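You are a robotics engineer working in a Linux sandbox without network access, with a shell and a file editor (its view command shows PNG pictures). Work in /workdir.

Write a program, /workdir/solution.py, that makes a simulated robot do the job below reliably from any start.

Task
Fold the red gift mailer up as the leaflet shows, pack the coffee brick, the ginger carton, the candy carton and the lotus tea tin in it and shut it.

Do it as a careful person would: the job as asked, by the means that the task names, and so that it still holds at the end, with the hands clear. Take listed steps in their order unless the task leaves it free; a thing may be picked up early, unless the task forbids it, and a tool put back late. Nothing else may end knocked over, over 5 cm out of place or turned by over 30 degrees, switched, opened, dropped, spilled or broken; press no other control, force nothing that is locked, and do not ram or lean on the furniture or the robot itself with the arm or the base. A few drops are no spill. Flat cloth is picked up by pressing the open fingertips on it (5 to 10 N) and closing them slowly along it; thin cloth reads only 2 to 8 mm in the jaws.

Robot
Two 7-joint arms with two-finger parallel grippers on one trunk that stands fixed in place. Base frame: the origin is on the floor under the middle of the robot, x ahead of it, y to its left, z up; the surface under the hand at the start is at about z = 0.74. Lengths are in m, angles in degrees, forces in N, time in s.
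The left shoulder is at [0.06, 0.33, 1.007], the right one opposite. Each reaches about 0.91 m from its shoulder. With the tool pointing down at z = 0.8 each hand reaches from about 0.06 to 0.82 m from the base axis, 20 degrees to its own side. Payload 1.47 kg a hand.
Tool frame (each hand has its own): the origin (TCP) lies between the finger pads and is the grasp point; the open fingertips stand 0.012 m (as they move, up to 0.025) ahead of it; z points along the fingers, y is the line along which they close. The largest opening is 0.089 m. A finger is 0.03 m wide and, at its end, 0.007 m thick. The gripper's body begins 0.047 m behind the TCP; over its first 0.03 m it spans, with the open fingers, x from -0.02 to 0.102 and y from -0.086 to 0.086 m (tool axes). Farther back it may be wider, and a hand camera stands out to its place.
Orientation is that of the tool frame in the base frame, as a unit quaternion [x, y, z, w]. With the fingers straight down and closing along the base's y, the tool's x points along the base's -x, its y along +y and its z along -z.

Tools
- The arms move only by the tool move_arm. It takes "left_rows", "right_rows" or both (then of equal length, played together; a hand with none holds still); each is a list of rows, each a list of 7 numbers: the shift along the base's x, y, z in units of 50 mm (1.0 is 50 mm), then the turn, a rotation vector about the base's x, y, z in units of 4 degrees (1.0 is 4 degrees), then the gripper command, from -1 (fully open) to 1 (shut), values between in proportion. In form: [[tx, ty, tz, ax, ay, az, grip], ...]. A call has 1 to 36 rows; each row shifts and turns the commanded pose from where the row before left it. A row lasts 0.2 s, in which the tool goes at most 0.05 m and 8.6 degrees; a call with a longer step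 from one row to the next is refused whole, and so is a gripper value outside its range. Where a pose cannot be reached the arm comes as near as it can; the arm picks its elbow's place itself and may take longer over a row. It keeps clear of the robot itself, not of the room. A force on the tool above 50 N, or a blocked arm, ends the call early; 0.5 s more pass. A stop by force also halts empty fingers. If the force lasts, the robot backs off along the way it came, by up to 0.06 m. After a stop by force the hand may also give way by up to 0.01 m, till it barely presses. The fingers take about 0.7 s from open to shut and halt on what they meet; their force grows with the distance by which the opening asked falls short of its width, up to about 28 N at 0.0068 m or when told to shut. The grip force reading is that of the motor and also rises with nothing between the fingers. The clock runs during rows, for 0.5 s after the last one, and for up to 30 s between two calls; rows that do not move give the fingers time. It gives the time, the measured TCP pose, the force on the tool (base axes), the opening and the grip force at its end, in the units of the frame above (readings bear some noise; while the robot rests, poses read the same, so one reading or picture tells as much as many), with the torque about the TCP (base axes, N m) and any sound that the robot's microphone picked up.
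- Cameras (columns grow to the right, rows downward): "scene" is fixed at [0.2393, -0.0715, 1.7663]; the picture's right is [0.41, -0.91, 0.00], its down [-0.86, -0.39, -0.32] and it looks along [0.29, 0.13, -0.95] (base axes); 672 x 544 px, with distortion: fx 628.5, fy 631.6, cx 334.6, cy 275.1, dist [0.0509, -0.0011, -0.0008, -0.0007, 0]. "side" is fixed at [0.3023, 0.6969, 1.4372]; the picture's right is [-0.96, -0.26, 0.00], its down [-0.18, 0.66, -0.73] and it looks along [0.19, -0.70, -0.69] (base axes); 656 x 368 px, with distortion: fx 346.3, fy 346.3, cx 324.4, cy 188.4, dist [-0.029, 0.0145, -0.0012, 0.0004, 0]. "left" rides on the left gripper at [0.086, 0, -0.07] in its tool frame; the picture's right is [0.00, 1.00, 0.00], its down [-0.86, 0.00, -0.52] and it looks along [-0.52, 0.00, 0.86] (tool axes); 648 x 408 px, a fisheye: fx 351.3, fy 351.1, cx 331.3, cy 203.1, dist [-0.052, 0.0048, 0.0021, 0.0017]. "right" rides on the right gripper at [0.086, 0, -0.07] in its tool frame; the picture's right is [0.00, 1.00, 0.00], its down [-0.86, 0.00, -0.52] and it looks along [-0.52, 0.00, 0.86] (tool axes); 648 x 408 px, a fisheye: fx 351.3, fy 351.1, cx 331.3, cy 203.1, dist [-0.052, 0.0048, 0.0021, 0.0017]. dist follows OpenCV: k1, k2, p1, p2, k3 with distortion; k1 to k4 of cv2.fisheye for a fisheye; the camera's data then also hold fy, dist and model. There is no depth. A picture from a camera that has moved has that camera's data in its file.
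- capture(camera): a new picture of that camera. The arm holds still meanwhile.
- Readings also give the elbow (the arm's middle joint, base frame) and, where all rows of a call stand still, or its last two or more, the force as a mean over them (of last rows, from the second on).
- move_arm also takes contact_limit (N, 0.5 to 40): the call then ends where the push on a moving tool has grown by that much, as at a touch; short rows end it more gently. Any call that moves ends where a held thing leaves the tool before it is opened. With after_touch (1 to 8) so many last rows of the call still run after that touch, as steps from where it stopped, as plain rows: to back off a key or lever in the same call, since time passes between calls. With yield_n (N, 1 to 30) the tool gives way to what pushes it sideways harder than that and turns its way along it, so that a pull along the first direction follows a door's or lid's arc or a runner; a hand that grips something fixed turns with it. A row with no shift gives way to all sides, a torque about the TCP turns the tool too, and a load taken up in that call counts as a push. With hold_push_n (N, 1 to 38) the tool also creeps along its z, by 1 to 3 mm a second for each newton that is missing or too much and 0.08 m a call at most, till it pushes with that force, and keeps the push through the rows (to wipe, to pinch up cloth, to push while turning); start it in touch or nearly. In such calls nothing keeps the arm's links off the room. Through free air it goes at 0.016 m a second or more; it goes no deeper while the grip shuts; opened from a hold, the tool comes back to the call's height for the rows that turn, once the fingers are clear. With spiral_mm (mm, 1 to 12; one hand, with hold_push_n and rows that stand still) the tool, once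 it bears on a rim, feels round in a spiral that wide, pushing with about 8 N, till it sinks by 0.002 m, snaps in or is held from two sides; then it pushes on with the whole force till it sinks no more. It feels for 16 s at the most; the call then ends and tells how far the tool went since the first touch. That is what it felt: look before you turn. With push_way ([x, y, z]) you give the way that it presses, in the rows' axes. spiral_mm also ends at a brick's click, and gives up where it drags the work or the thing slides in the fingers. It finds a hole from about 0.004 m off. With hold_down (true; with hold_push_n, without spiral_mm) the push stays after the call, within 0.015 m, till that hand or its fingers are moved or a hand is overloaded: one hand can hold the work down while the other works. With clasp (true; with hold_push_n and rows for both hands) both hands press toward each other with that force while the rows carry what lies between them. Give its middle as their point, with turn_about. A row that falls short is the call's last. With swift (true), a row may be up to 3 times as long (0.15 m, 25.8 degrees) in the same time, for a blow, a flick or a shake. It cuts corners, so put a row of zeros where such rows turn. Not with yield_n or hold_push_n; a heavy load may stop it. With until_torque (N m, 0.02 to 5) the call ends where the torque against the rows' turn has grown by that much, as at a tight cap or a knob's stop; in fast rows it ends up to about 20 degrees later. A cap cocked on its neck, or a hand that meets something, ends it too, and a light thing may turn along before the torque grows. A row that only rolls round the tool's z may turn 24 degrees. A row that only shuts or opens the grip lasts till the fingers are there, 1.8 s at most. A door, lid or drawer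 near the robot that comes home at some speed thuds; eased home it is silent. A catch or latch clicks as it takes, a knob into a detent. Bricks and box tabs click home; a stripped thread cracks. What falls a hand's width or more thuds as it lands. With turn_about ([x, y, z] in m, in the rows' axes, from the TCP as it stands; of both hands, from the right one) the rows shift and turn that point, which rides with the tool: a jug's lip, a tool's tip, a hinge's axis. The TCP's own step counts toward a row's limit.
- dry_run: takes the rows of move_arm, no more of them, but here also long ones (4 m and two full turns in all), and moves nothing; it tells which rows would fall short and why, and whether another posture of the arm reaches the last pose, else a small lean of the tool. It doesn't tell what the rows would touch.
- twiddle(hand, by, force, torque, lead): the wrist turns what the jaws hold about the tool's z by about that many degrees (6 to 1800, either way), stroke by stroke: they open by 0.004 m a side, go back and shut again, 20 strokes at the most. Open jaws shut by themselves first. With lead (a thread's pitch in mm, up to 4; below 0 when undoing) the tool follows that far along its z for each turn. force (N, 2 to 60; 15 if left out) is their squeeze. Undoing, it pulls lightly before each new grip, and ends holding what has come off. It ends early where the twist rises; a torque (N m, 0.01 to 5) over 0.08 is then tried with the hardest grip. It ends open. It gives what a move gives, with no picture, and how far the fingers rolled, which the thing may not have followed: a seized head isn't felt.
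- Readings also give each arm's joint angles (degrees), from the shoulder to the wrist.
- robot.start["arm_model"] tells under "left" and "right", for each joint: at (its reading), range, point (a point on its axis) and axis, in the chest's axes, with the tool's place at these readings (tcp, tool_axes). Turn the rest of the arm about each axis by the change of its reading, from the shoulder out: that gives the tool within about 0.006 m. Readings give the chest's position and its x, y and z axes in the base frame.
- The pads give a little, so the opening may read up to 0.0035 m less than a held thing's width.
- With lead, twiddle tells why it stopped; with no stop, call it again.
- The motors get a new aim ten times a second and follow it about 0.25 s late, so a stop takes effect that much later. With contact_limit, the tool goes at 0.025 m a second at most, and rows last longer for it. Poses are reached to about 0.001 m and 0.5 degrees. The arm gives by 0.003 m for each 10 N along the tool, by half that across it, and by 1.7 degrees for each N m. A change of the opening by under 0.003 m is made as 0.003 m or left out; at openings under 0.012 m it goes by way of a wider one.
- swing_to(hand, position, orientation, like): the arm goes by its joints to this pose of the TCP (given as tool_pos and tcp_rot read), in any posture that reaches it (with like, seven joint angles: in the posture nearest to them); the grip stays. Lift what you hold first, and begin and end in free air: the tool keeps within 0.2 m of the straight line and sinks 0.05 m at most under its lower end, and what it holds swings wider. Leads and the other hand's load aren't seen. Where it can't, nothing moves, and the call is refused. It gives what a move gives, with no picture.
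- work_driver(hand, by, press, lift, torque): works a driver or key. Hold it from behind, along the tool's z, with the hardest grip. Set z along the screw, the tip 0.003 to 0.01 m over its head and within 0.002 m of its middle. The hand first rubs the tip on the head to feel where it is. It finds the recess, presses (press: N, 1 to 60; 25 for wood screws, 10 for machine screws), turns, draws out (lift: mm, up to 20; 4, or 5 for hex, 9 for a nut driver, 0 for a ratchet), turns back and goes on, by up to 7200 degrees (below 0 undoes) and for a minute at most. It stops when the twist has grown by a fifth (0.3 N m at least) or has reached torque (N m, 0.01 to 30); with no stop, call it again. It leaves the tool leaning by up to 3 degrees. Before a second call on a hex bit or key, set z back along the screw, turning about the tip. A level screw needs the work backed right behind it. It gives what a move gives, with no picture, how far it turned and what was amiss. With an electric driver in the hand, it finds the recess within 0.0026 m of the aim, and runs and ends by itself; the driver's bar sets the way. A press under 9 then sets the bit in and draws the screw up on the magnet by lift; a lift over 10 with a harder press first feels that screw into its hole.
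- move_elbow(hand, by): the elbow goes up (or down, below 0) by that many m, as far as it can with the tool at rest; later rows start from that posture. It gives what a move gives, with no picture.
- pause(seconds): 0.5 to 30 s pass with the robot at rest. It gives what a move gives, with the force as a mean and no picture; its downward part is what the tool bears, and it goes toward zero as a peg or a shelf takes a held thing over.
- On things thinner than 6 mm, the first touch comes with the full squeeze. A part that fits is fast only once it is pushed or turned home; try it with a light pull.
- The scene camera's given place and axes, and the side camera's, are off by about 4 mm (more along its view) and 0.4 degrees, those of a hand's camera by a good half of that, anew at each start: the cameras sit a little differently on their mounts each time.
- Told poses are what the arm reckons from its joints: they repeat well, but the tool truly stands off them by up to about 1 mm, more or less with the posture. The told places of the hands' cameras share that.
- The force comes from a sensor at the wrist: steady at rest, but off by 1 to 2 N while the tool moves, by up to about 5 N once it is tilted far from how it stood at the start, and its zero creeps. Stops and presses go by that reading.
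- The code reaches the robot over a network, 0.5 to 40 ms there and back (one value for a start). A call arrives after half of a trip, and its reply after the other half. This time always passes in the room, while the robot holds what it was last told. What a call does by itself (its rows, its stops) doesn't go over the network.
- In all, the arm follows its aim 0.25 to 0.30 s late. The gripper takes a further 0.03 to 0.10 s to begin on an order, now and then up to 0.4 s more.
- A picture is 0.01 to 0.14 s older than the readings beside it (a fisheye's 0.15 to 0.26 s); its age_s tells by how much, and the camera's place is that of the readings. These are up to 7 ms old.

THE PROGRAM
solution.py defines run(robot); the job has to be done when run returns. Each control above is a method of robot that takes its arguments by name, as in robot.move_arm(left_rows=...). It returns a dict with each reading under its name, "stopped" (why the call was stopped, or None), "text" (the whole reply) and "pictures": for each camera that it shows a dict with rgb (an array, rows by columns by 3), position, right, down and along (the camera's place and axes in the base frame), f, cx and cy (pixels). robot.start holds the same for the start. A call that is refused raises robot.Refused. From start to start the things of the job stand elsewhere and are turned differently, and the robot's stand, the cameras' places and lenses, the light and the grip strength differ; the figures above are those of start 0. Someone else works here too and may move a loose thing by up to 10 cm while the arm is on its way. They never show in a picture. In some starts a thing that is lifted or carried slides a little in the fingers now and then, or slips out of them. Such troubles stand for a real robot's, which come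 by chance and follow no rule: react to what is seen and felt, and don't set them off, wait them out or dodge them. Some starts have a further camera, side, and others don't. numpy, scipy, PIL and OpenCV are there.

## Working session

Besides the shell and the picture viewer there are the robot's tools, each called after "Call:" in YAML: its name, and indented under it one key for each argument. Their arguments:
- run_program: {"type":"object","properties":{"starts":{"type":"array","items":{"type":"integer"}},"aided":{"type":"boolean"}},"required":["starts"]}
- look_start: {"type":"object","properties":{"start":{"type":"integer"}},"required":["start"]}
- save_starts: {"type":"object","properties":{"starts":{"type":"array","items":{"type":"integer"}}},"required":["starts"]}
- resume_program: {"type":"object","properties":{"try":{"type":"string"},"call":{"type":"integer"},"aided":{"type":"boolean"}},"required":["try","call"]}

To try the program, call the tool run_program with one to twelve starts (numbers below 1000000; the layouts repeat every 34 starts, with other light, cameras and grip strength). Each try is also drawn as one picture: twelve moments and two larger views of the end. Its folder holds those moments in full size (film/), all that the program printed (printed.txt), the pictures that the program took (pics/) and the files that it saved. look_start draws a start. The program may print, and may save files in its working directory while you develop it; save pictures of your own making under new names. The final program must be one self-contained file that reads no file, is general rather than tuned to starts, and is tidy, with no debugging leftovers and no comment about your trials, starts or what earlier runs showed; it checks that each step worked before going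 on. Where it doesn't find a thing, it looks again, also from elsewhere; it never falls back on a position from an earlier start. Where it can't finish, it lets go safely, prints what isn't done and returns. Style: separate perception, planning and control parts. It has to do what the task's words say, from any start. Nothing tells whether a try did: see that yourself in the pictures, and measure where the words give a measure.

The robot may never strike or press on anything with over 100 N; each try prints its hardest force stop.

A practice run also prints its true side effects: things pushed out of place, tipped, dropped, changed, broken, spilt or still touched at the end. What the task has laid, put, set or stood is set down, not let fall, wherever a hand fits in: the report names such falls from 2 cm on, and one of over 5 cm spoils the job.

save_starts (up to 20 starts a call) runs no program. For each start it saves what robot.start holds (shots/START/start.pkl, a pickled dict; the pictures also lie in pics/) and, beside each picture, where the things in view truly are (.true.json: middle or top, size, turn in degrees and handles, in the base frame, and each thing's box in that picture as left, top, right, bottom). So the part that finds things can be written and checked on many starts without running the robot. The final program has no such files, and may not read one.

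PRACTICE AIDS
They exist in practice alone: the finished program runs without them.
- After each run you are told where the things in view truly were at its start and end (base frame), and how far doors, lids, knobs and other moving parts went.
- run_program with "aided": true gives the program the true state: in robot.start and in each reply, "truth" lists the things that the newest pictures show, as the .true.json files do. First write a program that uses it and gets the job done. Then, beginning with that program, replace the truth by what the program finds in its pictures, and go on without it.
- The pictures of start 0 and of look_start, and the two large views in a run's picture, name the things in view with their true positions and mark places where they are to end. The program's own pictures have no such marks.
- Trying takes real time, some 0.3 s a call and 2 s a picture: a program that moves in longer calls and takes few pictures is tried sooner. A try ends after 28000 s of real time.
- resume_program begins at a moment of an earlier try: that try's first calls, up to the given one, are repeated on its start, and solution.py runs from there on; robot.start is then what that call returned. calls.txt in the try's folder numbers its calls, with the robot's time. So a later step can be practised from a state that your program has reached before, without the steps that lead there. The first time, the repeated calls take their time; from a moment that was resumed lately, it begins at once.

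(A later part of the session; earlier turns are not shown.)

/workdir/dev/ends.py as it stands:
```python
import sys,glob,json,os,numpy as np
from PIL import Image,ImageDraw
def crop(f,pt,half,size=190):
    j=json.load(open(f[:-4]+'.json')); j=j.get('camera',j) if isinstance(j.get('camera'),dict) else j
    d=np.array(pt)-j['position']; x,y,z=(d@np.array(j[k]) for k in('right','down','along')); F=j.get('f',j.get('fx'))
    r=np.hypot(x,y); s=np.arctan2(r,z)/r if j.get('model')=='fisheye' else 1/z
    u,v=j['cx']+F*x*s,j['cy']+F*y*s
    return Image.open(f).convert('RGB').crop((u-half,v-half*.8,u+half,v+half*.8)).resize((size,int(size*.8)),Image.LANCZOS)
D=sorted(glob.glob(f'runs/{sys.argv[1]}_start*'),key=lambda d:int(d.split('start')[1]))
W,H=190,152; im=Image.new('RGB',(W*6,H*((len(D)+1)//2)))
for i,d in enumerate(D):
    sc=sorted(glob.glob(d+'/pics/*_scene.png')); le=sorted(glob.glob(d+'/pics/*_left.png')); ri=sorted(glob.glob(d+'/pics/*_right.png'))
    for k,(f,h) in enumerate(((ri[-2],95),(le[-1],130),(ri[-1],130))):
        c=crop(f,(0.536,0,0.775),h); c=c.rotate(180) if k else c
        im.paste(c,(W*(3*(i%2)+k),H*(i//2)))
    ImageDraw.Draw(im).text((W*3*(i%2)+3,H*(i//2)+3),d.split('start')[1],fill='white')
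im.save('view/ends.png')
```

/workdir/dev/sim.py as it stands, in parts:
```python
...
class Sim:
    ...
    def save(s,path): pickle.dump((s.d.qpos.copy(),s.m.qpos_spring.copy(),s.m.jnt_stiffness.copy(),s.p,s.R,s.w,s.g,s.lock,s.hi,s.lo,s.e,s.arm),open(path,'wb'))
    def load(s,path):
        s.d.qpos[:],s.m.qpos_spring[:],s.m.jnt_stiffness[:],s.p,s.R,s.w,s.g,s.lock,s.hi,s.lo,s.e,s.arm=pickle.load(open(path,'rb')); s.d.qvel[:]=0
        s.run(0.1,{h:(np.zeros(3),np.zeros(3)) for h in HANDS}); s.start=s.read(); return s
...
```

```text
truly, parts that move: red gift mailer tuck flap turns from 90 (shut) to 0 (open) degrees: -0 at the start, -0 to -0 on the way, 0 at the end; red gift mailer lid turns from 90 (shut) to 0 (open) degrees: -0 at the start, -27.4 to 19.3 on the way, -9.6 at the end; red gift mailer left lid wing turns from 90 (shut) to 0 (open) degrees: 0 at the start, -0.1 to 0.7 on the way, -0.1 at the end; red gift mailer right lid wing turns from 90 (shut) to 0 (open) degrees: 0 at the start, -3.6 to 2.5 on the way, -1.4 at the end; red gift mailer front wall turns from 90 (shut) to 0 (open) degrees: 0 at the start, 0 to 139 on the way, 90.5 at the end; red gift mailer back wall turns from 90 (shut) to 0 (open) degrees: -0 at the start, -0.7 to 104 on the way, 89.8 at the end; red gift mailer left front ear turns from 90 (shut) to 0 (open) degrees: -0 at the start, -6.3 to 159 on the way, 89.5 at the end; red gift mailer left back ear turns from 90 (shut) to 0 (open) degrees: 0 at the start, -1 to 152.9 on the way, 89.5 at the end
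The lotus tea tin is not where it was.
The lotus tea tin slipped out of the fingers.
Trouble: the lotus tea tin could not be gripped
The lotus tea tin is not where it was.
The lotus tea tin is not where it was.
The lotus tea tin is not where it was.
The lotus tea tin is not where it was.
The lotus tea tin is not where it was.
The lotus tea tin is not where it was.
The lotus tea tin is not where it was.
The lotus tea tin is not where it was.
Trouble: the lotus tea tin could not be gripped
The lotus tea tin is not where it was.
The lotus tea tin slipped out of the fingers.
Trouble: the right hand fell short of a pose by 91 mm and 77 degrees
Trouble: the right hand fell short of a pose by 88 mm and 75 degrees
Trouble: the right hand fell short of a pose by 89 mm and 76 degrees
Trouble: the right hand fell short of a pose by 94 mm and 78 degrees
Not done: tuck the lid's flaps in; press the lid shut

start 153: the program ran to its end; ended at 635 s after 434 calls; force stops 0; side effects: none; picture: runs/084_start153/film.png
truly, at the start (base frame, m): red gift mailer middle [0.642, -0.044, 0.741], turned 89.0 degrees; coffee brick middle [0.385, 0.282, 0.753], turned -152.0 degrees; red gift mailer inside top [0.638, -0.043, 0.743], turned 89.0 degrees; ginger carton middle [0.601, 0.307, 0.752], turned -127.0 degrees; candy carton middle [0.384, -0.369, 0.751], turned -85.0 degrees; lotus tea tin middle [0.582, -0.35, 0.753], turned 77.0 degrees; red gift mailer left lid wing middle [0.46, -0.153, 0.741], turned to 0.0 degrees (shut 90.0, open 0.0); red gift mailer right lid wing middle [0.466, 0.075, 0.741], turned to 0.0 degrees (shut 90.0, open 0.0); red gift mailer left back ear middle [0.55, -0.168, 0.741], turned to 0.0 degrees (shut 90.0, open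 0.0); red gift mailer tuck flap middle [0.379, -0.037, 0.741], turned to -0.0 degrees (shut 90.0, open 0.0); red gift mailer lid middle [0.464, -0.039, 0.741], turned to -0.0 degrees (shut 90.0, open 0.0); red gift mailer right back ear middle [0.557, 0.085, 0.741], turned to 0.0 degrees (shut 90.0, open 0.0); red gift mailer left inner wall middle [0.637, -0.242, 0.741], turned to 0.0 degrees (shut 90.0, open 0.0); red gift mailer left wall top middle [0.638, -0.209, 0.741], turned to 0.0 degrees (shut 90.0, open 0.0); red gift mailer back wall middle [0.552, -0.041, 0.741], turned to -0.0 degrees (shut 90.0, open 0.0); red gift mailer left outer wall middle [0.639, -0.177, 0.741], turned to -0.0 degrees (shut 90.0, open 0.0)
truly, at the end (base frame, m): red gift mailer middle [0.534, 0.001, 0.741], turned -90.0 degrees; coffee brick middle [0.508, 0.037, 0.756], turned -91.0 degrees; red gift mailer inside top [0.538, 0.001, 0.743], turned -90.0 degrees; ginger carton middle [0.564, -0.038, 0.755], turned 89.0 degrees; candy carton middle [0.513, -0.047, 0.754], turned -90.0 degrees; lotus tea tin middle [0.562, 0.05, 0.756], turned 136.0 degrees; red gift mailer right wall top middle [0.534, -0.099, 0.8], turned to 92.0 degrees (shut 90.0, open 0.0); red gift mailer left wall top middle [0.534, 0.102, 0.8], turned to 92.7 degrees (shut 90.0, open 0.0); red gift mailer right front ear middle [0.5, -0.099, 0.77], turned to 89.5 degrees (shut 90.0, open 0.0); red gift mailer left front ear middle [0.5, 0.102, 0.77], turned to 89.5 degrees (shut 90.0, open 0.0); red gift mailer right outer wall middle [0.534, -0.102, 0.771], turned to 89.5 degrees (shut 90.0, open 0.0); red gift mailer right lid wing middle [0.534, -0.091, 0.776], turned to 88.9 degrees (shut 90.0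, open 0.0); red gift mailer left outer wall middle [0.534, 0.105, 0.771], turned to 89.5 degrees (shut 90.0, open 0.0); red gift mailer left lid wing middle [0.534, 0.094, 0.776], turned to 88.9 degrees (shut 90.0, open 0.0); red gift mailer right inner wall middle [0.534, -0.095, 0.771], turned to 87.3 degrees (shut 90.0, open 0.0); red gift mailer left inner wall middle [0.534, 0.098, 0.771], turned to 86.6 degrees (shut 90.0, open 0.0)
truly, parts that move: red gift mailer left lid wing turns from 90 (shut) to 0 (open) degrees: 0 at the start, -0.6 to 92.5 on the way, 88.9 at the end; red gift mailer right lid wing turns from 90 (shut) to 0 (open) degrees: 0 at the start, -0.2 to 91.7 on the way, 88.9 at the end; red gift mailer left back ear turns from 90 (shut) to 0 (open) degrees: 0 at the start, -1.1 to 153 on the way, 89.5 at the end; red gift mailer tuck flap turns from 90 (shut) to 0 (open) degrees: -0 at the start, -0.4 to 116.5 on the way, 88.6 at the end; red gift mailer lid turns from 90 (shut) to 0 (open) degrees: -0 at the start, -27.7 to 91 on the way, 91 at the end; red gift mailer right back ear turns from 90 (shut) to 0 (open) degrees: 0 at the start, -4.7 to 150.4 on the way, 89.5 at the end; red gift mailer left inner wall turns from 90 (shut) to 0 (open) degrees: 0 at the start, 0 to 110 on the way, 86.6 at the end; red gift mailer left wall top turns from 90 (shut) to 0 (open) degrees: 0 at the start, 0 to 98.1 on the way, 92.7 at the end
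The mailer is folded, packed and shut.

start 154: the program ran to its end; ended at 598 s after 400 calls; force stops 0; side effects: none; picture: runs/084_start154/film.png
truly, at the start (base frame, m): red gift mailer middle [0.518, 0.004, 0.741], turned -96.0 degrees; coffee brick middle [0.502, 0.304, 0.753], turned 57.0 degrees; red gift mailer inside top [0.522, 0.004, 0.743], turned -96.0 degrees; ginger carton middle [0.661, 0.244, 0.752], turned 19.0 degrees; candy carton middle [0.721, -0.416, 0.751], turned 135.0 degrees; lotus tea tin middle [0.627, -0.209, 0.753], turned 125.0 degrees; red gift mailer right front ear middle [0.417, -0.113, 0.741], turned to -0.0 degrees (shut 90.0, open 0.0); red gift mailer right wall top middle [0.501, -0.161, 0.741], turned to 0.0 degrees (shut 90.0, open 0.0); red gift mailer right outer wall middle [0.504, -0.128, 0.741], turned to -0.0 degrees (shut 90.0, open 0.0); red gift mailer right inner wall middle [0.498, -0.193, 0.741], turned to 0.0 degrees (shut 90.0, open 0.0); red gift mailer right back ear middle [0.593, -0.131, 0.741], turned to 0.0 degrees (shut 90.0, open 0.0); red gift mailer front wall middle [0.429, 0.014, 0.741], turned to 0.0 degrees (shut 90.0, open 0.0); red gift mailer left front ear middle [0.443, 0.14, 0.741], turned to -0.0 degrees (shut 90.0, open 0.0); red gift mailer back wall middle [0.608, -0.005, 0.741], turned to -0.0 degrees (shut 90.0, open 0.0); red gift mailer right lid wing middle [0.685, -0.127, 0.741], turned to 0.0 degrees (shut 90.0, open 0.0); red gift mailer left outer wall middle [0.532, 0.137, 0.741], turned to -0.0 degrees (shut 90.0, open 0.0)
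truly, at the end (base frame, m): red gift mailer middle [0.539, 0.0, 0.741], turned -90.0 degrees; coffee brick middle [0.512, 0.035, 0.756], turned 90.0 degrees; red gift mailer inside top [0.543, 0.0, 0.743], turned -90.0 degrees; ginger carton middle [0.569, -0.038, 0.755], turned 90.0 degrees; candy carton middle [0.519, -0.049, 0.754], turned 90.0 degrees; lotus tea tin middle [0.57, 0.048, 0.756], turned 65.0 degrees; red gift mailer right wall top middle [0.539, -0.1, 0.8], turned to 91.6 degrees (shut 90.0, open 0.0); red gift mailer left wall top middle [0.539, 0.1, 0.8], turned to 91.4 degrees (shut 90.0, open 0.0); red gift mailer right front ear middle [0.505, -0.1, 0.77], turned to 89.5 degrees (shut 90.0, open 0.0); red gift mailer left front ear middle [0.505, 0.1, 0.77], turned to 89.5 degrees (shut 90.0, open 0.0); red gift mailer right outer wall middle [0.539, -0.103, 0.771], turned to 89.5 degrees (shut 90.0, open 0.0); red gift mailer left outer wall middle [0.539, 0.104, 0.771], turned to 89.5 degrees (shut 90.0, open 0.0); red gift mailer right lid wing middle [0.539, -0.092, 0.776], turned to 88.9 degrees (shut 90.0, open 0.0); red gift mailer left lid wing middle [0.539, 0.093, 0.776], turned to 88.9 degrees (shut 90.0, open 0.0); red gift mailer right inner wall middle [0.539, -0.096, 0.771], turned to 87.7 degrees (shut 90.0, open 0.0); red gift mailer left inner wall middle [0.539, 0.097, 0.771], turned to 87.9 degrees (shut 90.0, open 0.0)
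truly, parts that move: red gift mailer right front ear turns from 90 (shut) to 0 (open) degrees: -0 at the start, -30.3 to 155.1 on the way, 89.5 at the end; red gift mailer right wall top turns from 90 (shut) to 0 (open) degrees: 0 at the start, 0 to 98.1 on the way, 91.6 at the end; red gift mailer right outer wall turns from 90 (shut) to 0 (open) degrees: -0 at the start, -0 to 90.5 on the way, 89.5 at the end; red gift mailer right inner wall turns from 90 (shut) to 0 (open) degrees: 0 at the start, 0 to 110 on the way, 87.7 at the end; red gift mailer right back ear turns from 90 (shut) to 0 (open) degrees: 0 at the start, -4.1 to 151 on the way, 89.5 at the end; red gift mailer front wall turns from 90 (shut) to 0 (open) degrees: 0 at the start, 0 to 139 on the way, 89.2 at the end; red gift mailer left front ear turns from 90 (shut) to 0 (open) degrees: -0 at the start, -6.4 to 157.1 on the way, 89.5 at the end; red gift mailer back wall turns from 90 (shut) to 0 (open) degrees: -0 at the start, -0.7 to 106.6 on the way, 91.2 at the end
The mailer is folded, packed and shut.

start 155: the program ran to its end; ended at 626 s after 412 calls; force stops 0; side effects: none; picture: runs/084_start155/film.png
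truly, at the start (base frame, m): red gift mailer middle [0.584, -0.024, 0.741], turned -15.0 degrees; coffee brick middle [0.493, 0.29, 0.753], turned 20.0 degrees; red gift mailer inside top [0.585, -0.02, 0.743], turned -15.0 degrees; ginger carton middle [0.65, 0.381, 0.752], turned -145.0 degrees; candy carton middle [0.517, -0.304, 0.751], turned -63.0 degrees; lotus tea tin middle [0.453, -0.179, 0.753], turned 7.0 degrees; red gift mailer left lid wing middle [0.52, 0.178, 0.741], turned to 0.0 degrees (shut 90.0, open 0.0); red gift mailer left back ear middle [0.484, 0.094, 0.741], turned to 0.0 degrees (shut 90.0, open 0.0); red gift mailer tuck flap middle [0.652, 0.23, 0.741], turned to -0.0 degrees (shut 90.0, open 0.0); red gift mailer lid middle [0.63, 0.148, 0.741], turned to -0.0 degrees (shut 90.0, open 0.0); red gift mailer left front ear middle [0.439, -0.078, 0.741], turned to -0.0 degrees (shut 90.0, open 0.0); red gift mailer front wall middle [0.561, -0.111, 0.741], turned to 0.0 degrees (shut 90.0, open 0.0); red gift mailer left inner wall middle [0.393, 0.026, 0.741], turned to -0.0 degrees (shut 90.0, open 0.0); red gift mailer left wall top middle [0.424, 0.018, 0.741], turned to -0.0 degrees (shut 90.0, open 0.0); red gift mailer left outer wall middle [0.456, 0.01, 0.741], turned to -0.0 degrees (shut 90.0, open 0.0); red gift mailer back wall middle [0.607, 0.063, 0.741], turned to -0.0 degrees (shut 90.0, open 0.0)
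truly, at the end (base frame, m): red gift mailer middle [0.538, 0.001, 0.741], turned -90.0 degrees; coffee brick middle [0.511, 0.036, 0.756], turned 90.0 degrees; red gift mailer inside top [0.542, 0.001, 0.743], turned -90.0 degrees; ginger carton middle [0.569, -0.038, 0.755], turned 89.0 degrees; candy carton middle [0.52, -0.049, 0.754], turned -91.0 degrees; lotus tea tin middle [0.569, 0.048, 0.756], turned -54.0 degrees; red gift mailer left wall top middle [0.538, 0.101, 0.8], turned to 91.2 degrees (shut 90.0, open 0.0); red gift mailer right wall top middle [0.538, -0.099, 0.8], turned to 91.6 degrees (shut 90.0, open 0.0); red gift mailer left front ear middle [0.504, 0.101, 0.77], turned to 89.5 degrees (shut 90.0, open 0.0); red gift mailer right front ear middle [0.504, -0.099, 0.77], turned to 89.5 degrees (shut 90.0, open 0.0); red gift mailer left outer wall middle [0.538, 0.104, 0.771], turned to 89.5 degrees (shut 90.0, open 0.0); red gift mailer right outer wall middle [0.538, -0.103, 0.771], turned to 89.5 degrees (shut 90.0, open 0.0); red gift mailer left lid wing middle [0.538, 0.093, 0.776], turned to 88.9 degrees (shut 90.0, open 0.0); red gift mailer right lid wing middle [0.538, -0.092, 0.776], turned to 88.9 degrees (shut 90.0, open 0.0); red gift mailer left inner wall middle [0.538, 0.097, 0.771], turned to 88.1 degrees (shut 90.0, open 0.0); red gift mailer right inner wall middle [0.538, -0.096, 0.771], turned to 87.7 degrees (shut 90.0, open 0.0)
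truly, parts that move: red gift mailer left lid wing turns from 90 (shut) to 0 (open) degrees: 0 at the start, -0.5 to 91.8 on the way, 88.9 at the end; red gift mailer left back ear turns from 90 (shut) to 0 (open) degrees: 0 at the start, -0.9 to 153.6 on the way, 89.5 at the end; red gift mailer tuck flap turns from 90 (shut) to 0 (open) degrees: -0 at the start, -0.1 to 117.3 on the way, 88.6 at the end; red gift mailer lid turns from 90 (shut) to 0 (open) degrees: -0 at the start, -28.5 to 91 on the way, 91 at the end; red gift mailer left front ear turns from 90 (shut) to 0 (open) degrees: -0 at the start, -6.5 to 157.5 on the way, 89.5 at the end; red gift mailer front wall turns from 90 (shut) to 0 (open) degrees: 0 at the start, 0 to 139.1 on the way, 89.2 at the end; red gift mailer left inner wall turns from 90 (shut) to 0 (open) degrees: -0 at the start, -0 to 109.9 on the way, 88.1 at the end; red gift mailer left wall top turns from 90 (shut) to 0 (open) degrees: -0 at the start, -0 to 98.2 on the way, 91.2 at the end
The mailer is folded, packed and shut.
```

```bash
cd /workdir && python dev/ends.py 084
```

```text
(no output)
```

View /workdir/view/ends.png

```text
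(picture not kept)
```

View /workdir/runs/084_start152/film.png

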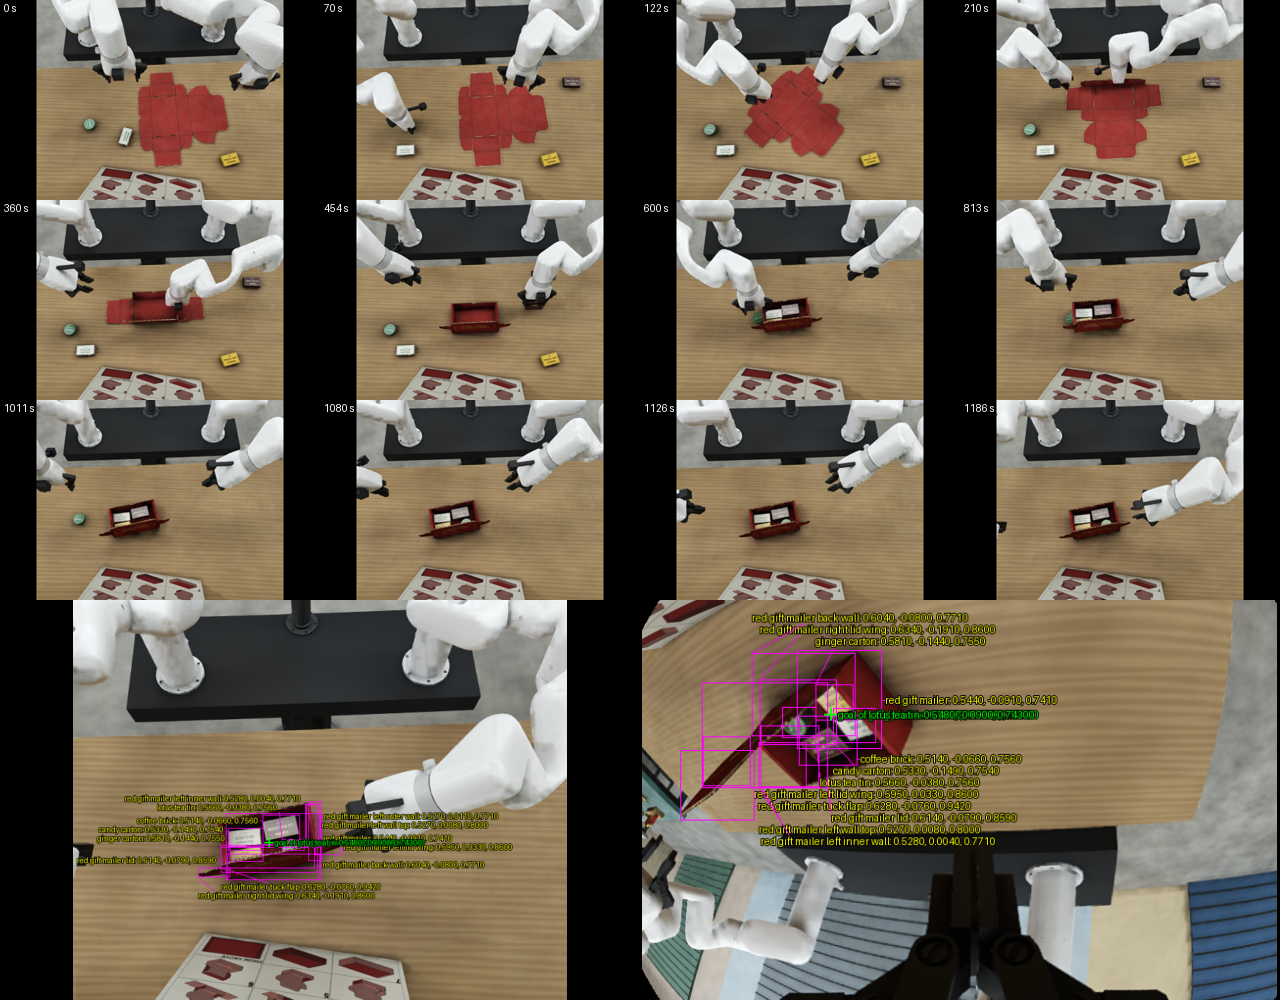

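```bash
cd /workdir; cmp solution.py old/final_v3.py && echo same; ls runs/084_start152; ls runs/084_start152/pics | grep png | awk -F_ '$1>330' | tr '\n' ' ' | cut -c1-2500; sed -n '1,6p;$p' runs/084_start152/calls.txt
```

```text
same
calls.txt
film
film.png
pics
printed.txt
solution.py
334_left.png 335_right.png 336_scene.png 341_left.png 346_left.png 348_left.png 353_left.png 354_right.png 355_scene.png 362_left.png 368_right.png 374_right.png 375_left.png 376_scene.png 383_right.png 389_left.png 395_left.png 396_right.png 397_scene.png 404_left.png 410_right.png 416_right.png 417_left.png 418_scene.png 423_right.png 426_right.png 428_right.png 434_right.png 441_right.png 446_right.png 451_right.png 456_right.png 461_right.png 467_right.png 472_right.png 477_right.png 488_left.png 489_right.png 490_scene.png 495_right.png 500_right.png 505_right.png 510_right.png 515_right.png 520_right.png 526_right.png 529_right.png 531_right.png 537_right.png 539_right.png 542_right.png 544_right.png 551_right.png 553_right.png 556_right.png 558_right.png 564_right.png 566_right.png 569_right.png 571_right.png 574_right.png 576_right.png 578_right.png 580_right.png 582_right.png 584_right.png 586_right.png 588_right.png 590_right.png 593_right.png 595_right.png 597_right.png 600_right.png 602_right.png 604_right.png 606_right.png 608_right.png 610_right.png 612_right.png 614_right.png 617_right.png 619_right.png 621_right.png 623_right.png 625_right.png 628_right.png 630_right.png 632_right.png 634_right.png 636_right.png 638_right.png 641_right.png 643_right.png 645_right.png 647_right.png 649_right.png 651_right.png 653_right.png 655_right.png 658_right.png 660_right.png 662_right.png 665_right.png 667_right.png 669_right.png 671_right.png 673_right.png 675_right.png 677_right.png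 679_right.png 681_right.png 683_right.png 692_left.png 693_right.png 694_scene.png 699_right.png 704_right.png 706_right.png 709_right.png 711_right.png 713_right.png 715_right.png 717_right.png 719_right.png 721_right.png 723_right.png 725_right.png 727_right.png 730_right.png 744_right.png 752_right.png 754_right.png 761_right.png 767_right.png 772_right.png 773_left.png 774_scene.png 781_right.png 786_left.png 787_right.png 788_scene.png 806_left.png 807_right.png 808_scene.png 812_left.png 813_right.png 814_scene.png 832_left.png 833_right.png 834_scene.png 838_left.png 839_right.png 840_scene.png 858_left.png 859_right.png 860_scene.png 864_left.png 865_right.png 866_scene.png 
1 2.2 s swing_to
2 5.2 s swing_to
3 10.2 s swing_to
4 14.0 s swing_to
5 16.8 s move_arm
6 17.6 s move_arm
828 1186.0 s move_arm
```

```bash
cd /workdir && python - <<'EOF'
from PIL import Image,ImageDraw
import json
d='runs/084_start152/pics/'
fs='397_scene 404_left 410_right 416_right 417_left 418_scene 423_right 426_right 428_right 434_right 441_right 490_scene'.split()
W,H=324,204; im=Image.new('RGB',(W*4,H*3))
for i,f in enumerate(fs):
    p=Image.open(d+f+'.png').convert('RGB')
    if 'scene' in f: p=p.crop((0,80,p.width,80+p.width*H//W))
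    im.paste(p.resize((W,H)),(W*(i%4),H*(i//4))); ImageDraw.Draw(im).text((W*(i%4)+3,H*(i//4)+3),f,fill='cyan')
im.save('view/m152.png')
print(json.load(open(d+'418_scene.json')).keys())
EOF
awk '$1>=362 && $1<=412' runs/084_start152/calls.txt | tr '\n' ';'
```

```text
dict_keys(['position', 'right', 'down', 'along', 'f', 'cx', 'cy', 'fy', 'dist', 'model', 'age_s'])
362 519.3 s move_arm;363 520.2 s move_arm;364 523.9 s move_arm;365 523.9 s capture;366 527.3 s move_arm;367 528.5 s move_arm;368 529.7 s move_arm;369 530.6 s swing_to;370 532.6 s move_arm;371 532.6 s capture;372 534.1 s move_arm;373 536.1 s move_arm;374 538.0 s move_arm;375 541.0 s move_arm;376 541.1 s capture;377 541.1 s capture;378 541.2 s capture;379 543.6 s move_arm;380 544.8 s move_arm;381 545.8 s move_arm;382 549.3 s move_arm;383 549.4 s capture;384 550.8 s move_arm;385 552.8 s move_arm;386 552.8 s capture;387 554.6 s move_arm;388 554.6 s capture;389 556.3 s move_arm;390 559.5 s move_arm;391 561.0 s move_arm;392 562.0 s move_arm;393 565.6 s move_arm;394 565.7 s capture;395 567.4 s move_arm;396 568.6 s move_arm;397 569.8 s move_arm;398 570.6 s swing_to;399 572.2 s move_arm;400 572.2 s capture;401 574.2 s move_arm;402 576.0 s move_arm;403 577.0 s move_arm;404 578.2 s move_arm;405 578.2 s capture;406 579.7 s move_arm;407 581.8 s move_arm;408 582.8 s move_arm;409 584.0 s move_arm;410 584.0 s capture;411 585.5 s move_arm;412 587.1 s move_arm;
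```

View /workdir/view/m152.png

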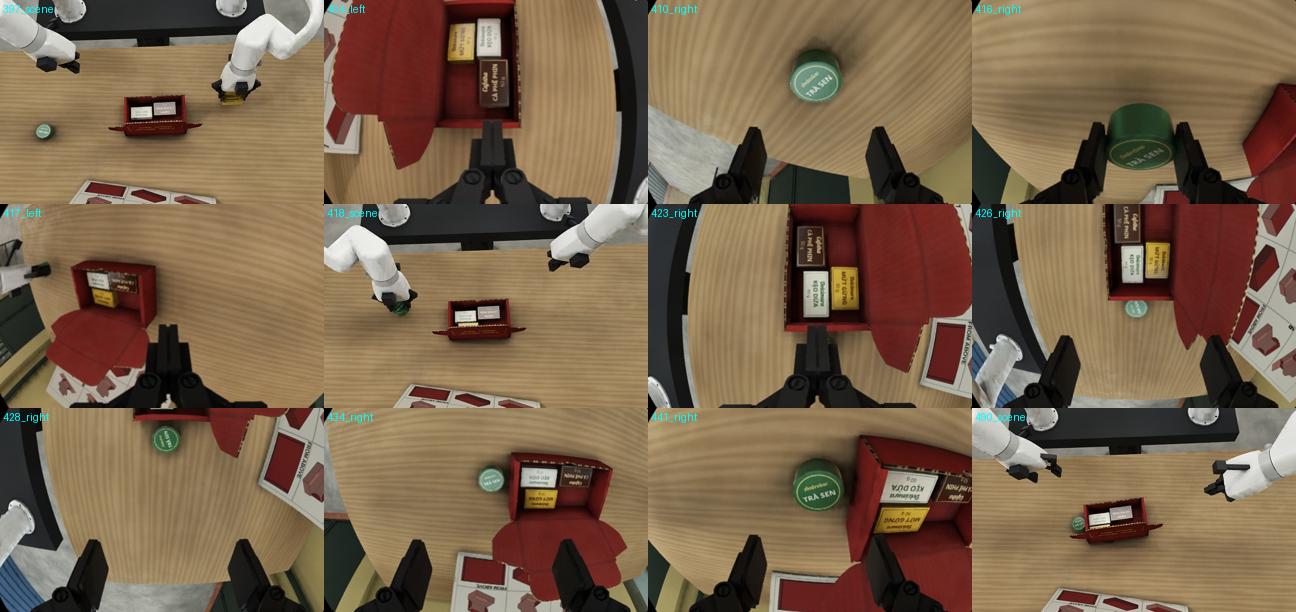

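```bash
cd /workdir && python - <<'EOF'
from PIL import Image,ImageDraw
import json,numpy as np
d='runs/084_start152/pics/'
fs='446 451 456 461 467 472 477 495 510 526 566 744'.split()
W,H=324,204; im=Image.new('RGB',(W*4,H*3))
for i,f in enumerate(fs):
    p=Image.open(d+f+'_right.png').convert('RGB'); j=json.load(open(d+f+'_right.json'))
    im.paste(p.resize((W,H)),(W*(i%4),H*(i//4))); ImageDraw.Draw(im).text((W*(i%4)+3,H*(i//4)+3),f,fill='cyan')
    print(f,np.round(j['position'],3),np.round(j['right'],2))
im.save('view/m152.png')
EOF
awk '$1>=412 && $1<=440' runs/084_start152/calls.txt | tr '\n' ';'
```

```text
446 [ 0.422 -0.142  0.899] [ 0.01  1.   -0.01]
451 [ 0.422 -0.144  0.899] [-0.  1. -0.]
456 [ 0.422 -0.166  0.899] [-0.  1. -0.]
461 [ 0.421 -0.167  0.9  ] [-0.  1. -0.]
467 [ 0.422 -0.167  0.9  ] [-0.  1. -0.]
472 [ 0.422 -0.166  0.9  ] [ 0.01  1.   -0.  ]
477 [ 0.422 -0.168  0.9  ] [ 0.  1. -0.]
495 [ 0.422 -0.167  0.9  ] [ 0.  1. -0.]
510 [ 0.422 -0.168  0.9  ] [ 0.  1. -0.]
526 [ 0.525 -0.164  0.955] [ 1.    0.   -0.01]
566 [ 0.528 -0.12   0.919] [ 1. -0.  0.]
744 [ 0.523 -0.215  0.9  ] [0.86 0.5  0.  ]
412 587.1 s move_arm;413 588.1 s move_arm;414 589.3 s move_arm;415 589.3 s capture;416 590.7 s move_arm;417 592.4 s move_arm;418 593.4 s move_arm;419 594.6 s move_arm;420 594.7 s capture;421 596.1 s move_arm;422 597.8 s move_arm;423 598.8 s move_arm;424 600.0 s move_arm;425 600.0 s capture;426 601.5 s move_arm;427 603.1 s move_arm;428 604.1 s move_arm;429 605.3 s move_arm;430 605.3 s capture;431 606.7 s move_arm;432 608.5 s move_arm;433 609.5 s move_arm;434 610.7 s move_arm;435 610.7 s capture;436 612.1 s move_arm;437 613.8 s move_arm;438 614.8 s move_arm;439 615.9 s pause;440 617.5 s move_arm;
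```

View /workdir/view/m152.png

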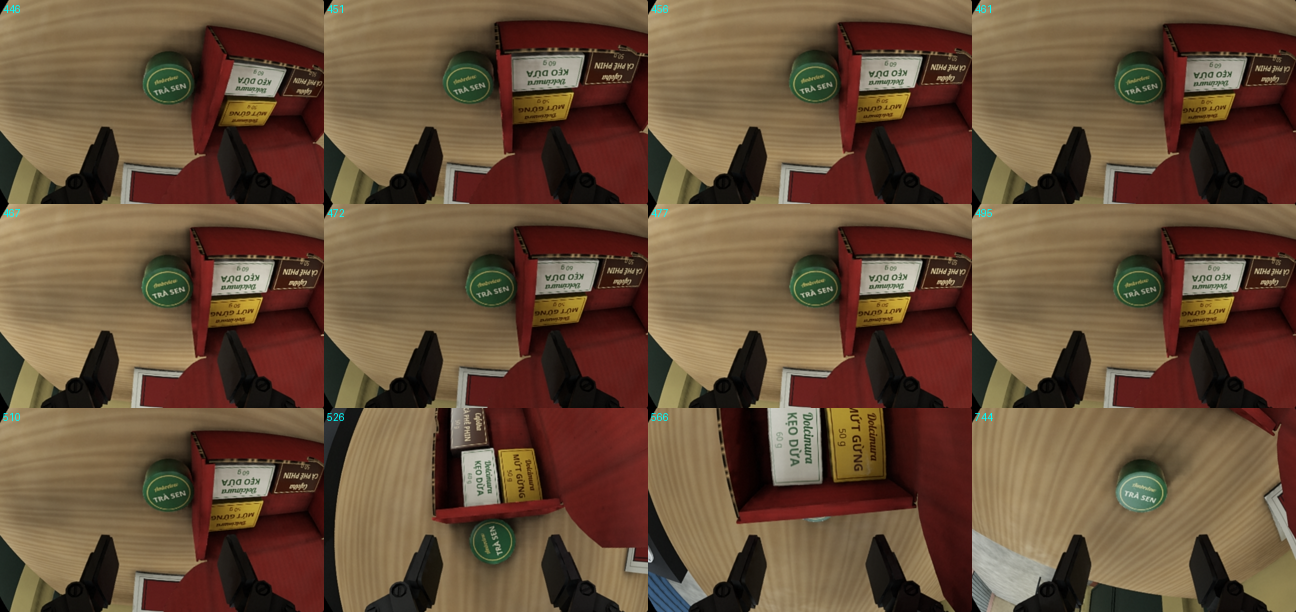

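```bash
cd /workdir; ls; wc -l src/*; cat src/a_geometry.py
```

```text
__pycache__
dev
old
pics
runs
shots
solution.py
src
start0
view
  213 src/a_geometry.py
  541 src/b_vision.py
  177 src/c_control.py
  274 src/d_goods.py
  127 src/e_blank.py
  442 src/f_fold.py
   90 src/f_pack.py
  143 src/g_lid.py
   44 src/h_job.py
 2051 total
"""Fold the red gift mailer, pack the four goods in it and shut it.

Lengths are in mm and angles in degrees; poses are 4 x 4 matrices in the base frame.
"""
from contextlib import suppress
from functools import partial

import cv2
import numpy as np
from scipy import ndimage
from scipy.spatial.transform import Rotation

# ======================================================================================
# Geometry
# ======================================================================================

X, Y, Z = np.eye(3)
TABLE = 740.0
LEFT, RIGHT = -1, 1
SIDES = (LEFT, RIGHT)
NAME = {LEFT: "left", RIGHT: "right"}


class Trouble(Exception):
    """A step did not work."""


class Slipped(Trouble):
    """A thing left the fingers that carried it."""


class Stuck(Trouble):
    """A step went wrong in a way that starting it anew would not mend."""


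def require(condition, complaint):
    if not condition:
        raise Trouble(complaint)


def sin(angle):
    return np.sin(np.radians(angle))


def cos(angle):
    return np.cos(np.radians(angle))


def wrap(angle, period=360.0):
    return (angle + period / 2) % period - period / 2


def unit(vector):
    vector = np.asarray(vector, float)
    return vector / np.linalg.norm(vector)


def shift(x=0.0, y=0.0, z=0.0):
    pose = np.eye(4)
    pose[:3, 3] = x, y, z
    return pose


def turn(axis, angle, through=(0, 0, 0)):
    pose = np.eye(4)
    pose[:3, :3] = cv2.Rodrigues(unit(axis) * np.radians(angle))[0]
    pose[:3, 3] = through - pose[:3, :3] @ through
    return pose


def inverse(pose):
    return np.linalg.inv(pose)


def apply(pose, points):
    return np.asarray(points, float) @ pose[:3, :3].T + pose[:3, 3]


def on_table(x, y, yaw):
    return shift(x, y, TABLE) @ turn(Z, yaw)


def yaw_of(pose):
    return np.degrees(np.arctan2(pose[1, 0], pose[0, 0]))


def figures_of(place):
    return np.array([*place[:2, 3], yaw_of(place)])


def rotation_between(start, end):
    return np.degrees(Rotation.from_matrix(end[:3, :3] @ start[:3, :3].T).as_rotvec())


def blend(start, end, share):
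    pose = np.eye(4)
    pose[:3, :3] = Rotation.from_rotvec(np.radians(rotation_between(start, end)) * share).as_matrix() @ start[:3, :3]
    pose[:3, 3] = start[:3, 3] + share * (end[:3, 3] - start[:3, 3])
    return pose


def apart(first, second):
    """How far two poses are apart, a degree counting as 3 mm."""
    return np.linalg.norm(first[:3, 3] - second[:3, 3]) + 3 * np.linalg.norm(rotation_between(first, second))


def steps(start, end, size):
    """Evenly spaced values after start up to end, at most size apart."""
    return np.linspace(start, end, int(np.ceil(abs(end - start) / size)) + 1)[1:]


# The mailer's frame lies on the table under the middle of its floor, with y toward the lid.
CARD = 2.7
MID = CARD / 2
WALL_Y, WALL_HEIGHT = 60.5, 59.1
EAR_X, EAR_LENGTH = 100.0, 56.5
SIDE_X, STRIP, INNER_HEIGHT = 103.3, 6.8, 57.3
LID_Y, TUCK_Y, WING_X = 119.6, 237.2, 91.8
CHAIN_END = SIDE_X + WALL_HEIGHT + STRIP + INNER_HEIGHT


def _panels():
    """Each panel's parent, a point on its crease, the crease's axis and its flat outline."""
    def band(x0, x1, y0, y1):
        return [(x0, y0), (x1, y0), (x1, y1), (x0, y1)]

    ear = [(100, 64), (154, 64), (156.5, 66), (156.5, 101), (131, 114.5), (100, 117)]
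    wing = [(91.8, 122), (103, 124), (118, 137), (132, 156), (142, 172), (142, 212), (91.8, 230)]
    tuck = [(87, TUCK_Y), (87, 269), (82, 283), (67, 289.5)]
    top = SIDE_X + WALL_HEIGHT
    inner = [(top + STRIP, -57.5), (CHAIN_END, -54.5), (CHAIN_END, 54.5), (top + STRIP, 57.5)]
    panels = {
        "floor": (None, None, None, band(-SIDE_X, SIDE_X, -WALL_Y, WALL_Y)),
        "front": ("floor", (0, -WALL_Y), -X, band(-EAR_X, EAR_X, -119, -WALL_Y)),
        "back": ("floor", (0, WALL_Y), X, band(-EAR_X, EAR_X, WALL_Y, LID_Y)),
        "lid": ("back", (0, LID_Y), X, band(-WING_X, WING_X, LID_Y, TUCK_Y)),
        "tuck": ("lid", (0, TUCK_Y), X, tuck + [(-x, y) for x, y in tuck[::-1]]),
    }
    for side in SIDES:
        for name, parent, x, outline in (
                ("outer", "floor", SIDE_X, band(SIDE_X, top, -61.5, 61.5)),
                ("strip", ("outer", side), top, band(top, top + STRIP, -57.5, 57.5)),
                ("inner", ("strip", side), top + STRIP, inner),
                ("front ear", "front", EAR_X, [(x, -y) for x, y in ear]),
                ("back ear", "back", EAR_X, ear),
                ("wing", "lid", WING_X, wing)):
            panels[name, side] = (parent, (side * x, 0), -side * Y, [(side * u, v) for u, v in outline])
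    return panels


PANELS = _panels()


def folded(panel, angles):
    """Where a panel of the flat blank goes when the creases stand at these angles."""
    parent, point, axis, _ = PANELS[panel]
    if parent is None:
        return np.eye(4)
    return folded(parent, angles) @ turn(axis, angles.get(panel, 0.0), np.array([*point, MID]))


def tipped(box, height, angle):
    """The mailer lifted by its front crease, with the floor sloping up toward the back by an angle."""
    return raised(box, height) @ turn(X, angle, np.array([0, -WALL_Y, MID]))


GOODS = {
    "coffee brick": (78.0, 48.0, 26.0),
    "ginger carton": (70.0, 44.0, 24.0),
    "candy carton": (74.0, 40.0, 22.0),
    "lotus tea tin": (50.0, 50.0, 26.0),
}

FULL_GAP = 88.8


def finger_reach(gap):
    """How far the fingertips stand ahead of the TCP at this opening."""
    return np.sqrt(55.0 ** 2 - (gap / 2 - 9) ** 2) - 29.65


def tool(point, along, camera, gap=0.0, offset=(0.0, 0.0)):
    """The tool pose whose fingers run along a direction, with the hand's camera toward another.

    The given point is where the fingertips' middle goes, or the spot at an offset from it.
    """
    z = unit(along)
    x = unit(np.asarray(camera, float) - z * np.dot(camera, z))
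    pose = shift(*point)
    pose[:3, :3] = np.stack([x, np.cross(z, x), z], axis=1)
    return pose @ shift(-offset[0], -offset[1], -finger_reach(gap))


def leaning(toward_x=0.0, toward_y=0.0):
    """The fingers' direction for a hand whose body leans by these angles."""
    return -(turn(X, -toward_y) @ turn(Y, toward_x))[:3, 2]


def bearing(pose, side):
    """Where a hand's camera points: 0 toward the robot, 90 toward the other hand, 180 ahead."""
    return wrap(np.degrees(np.arctan2(side * pose[1, 0], -pose[0, 0])) - 135) + 135


def moved_to(pose, point):
    return shift(*np.subtract(point, pose[:3, 3])) @ pose


def backed(pose, distance):
    return pose @ shift(z=-distance)


def raised(pose, height):
    return shift(z=height) @ pose
```

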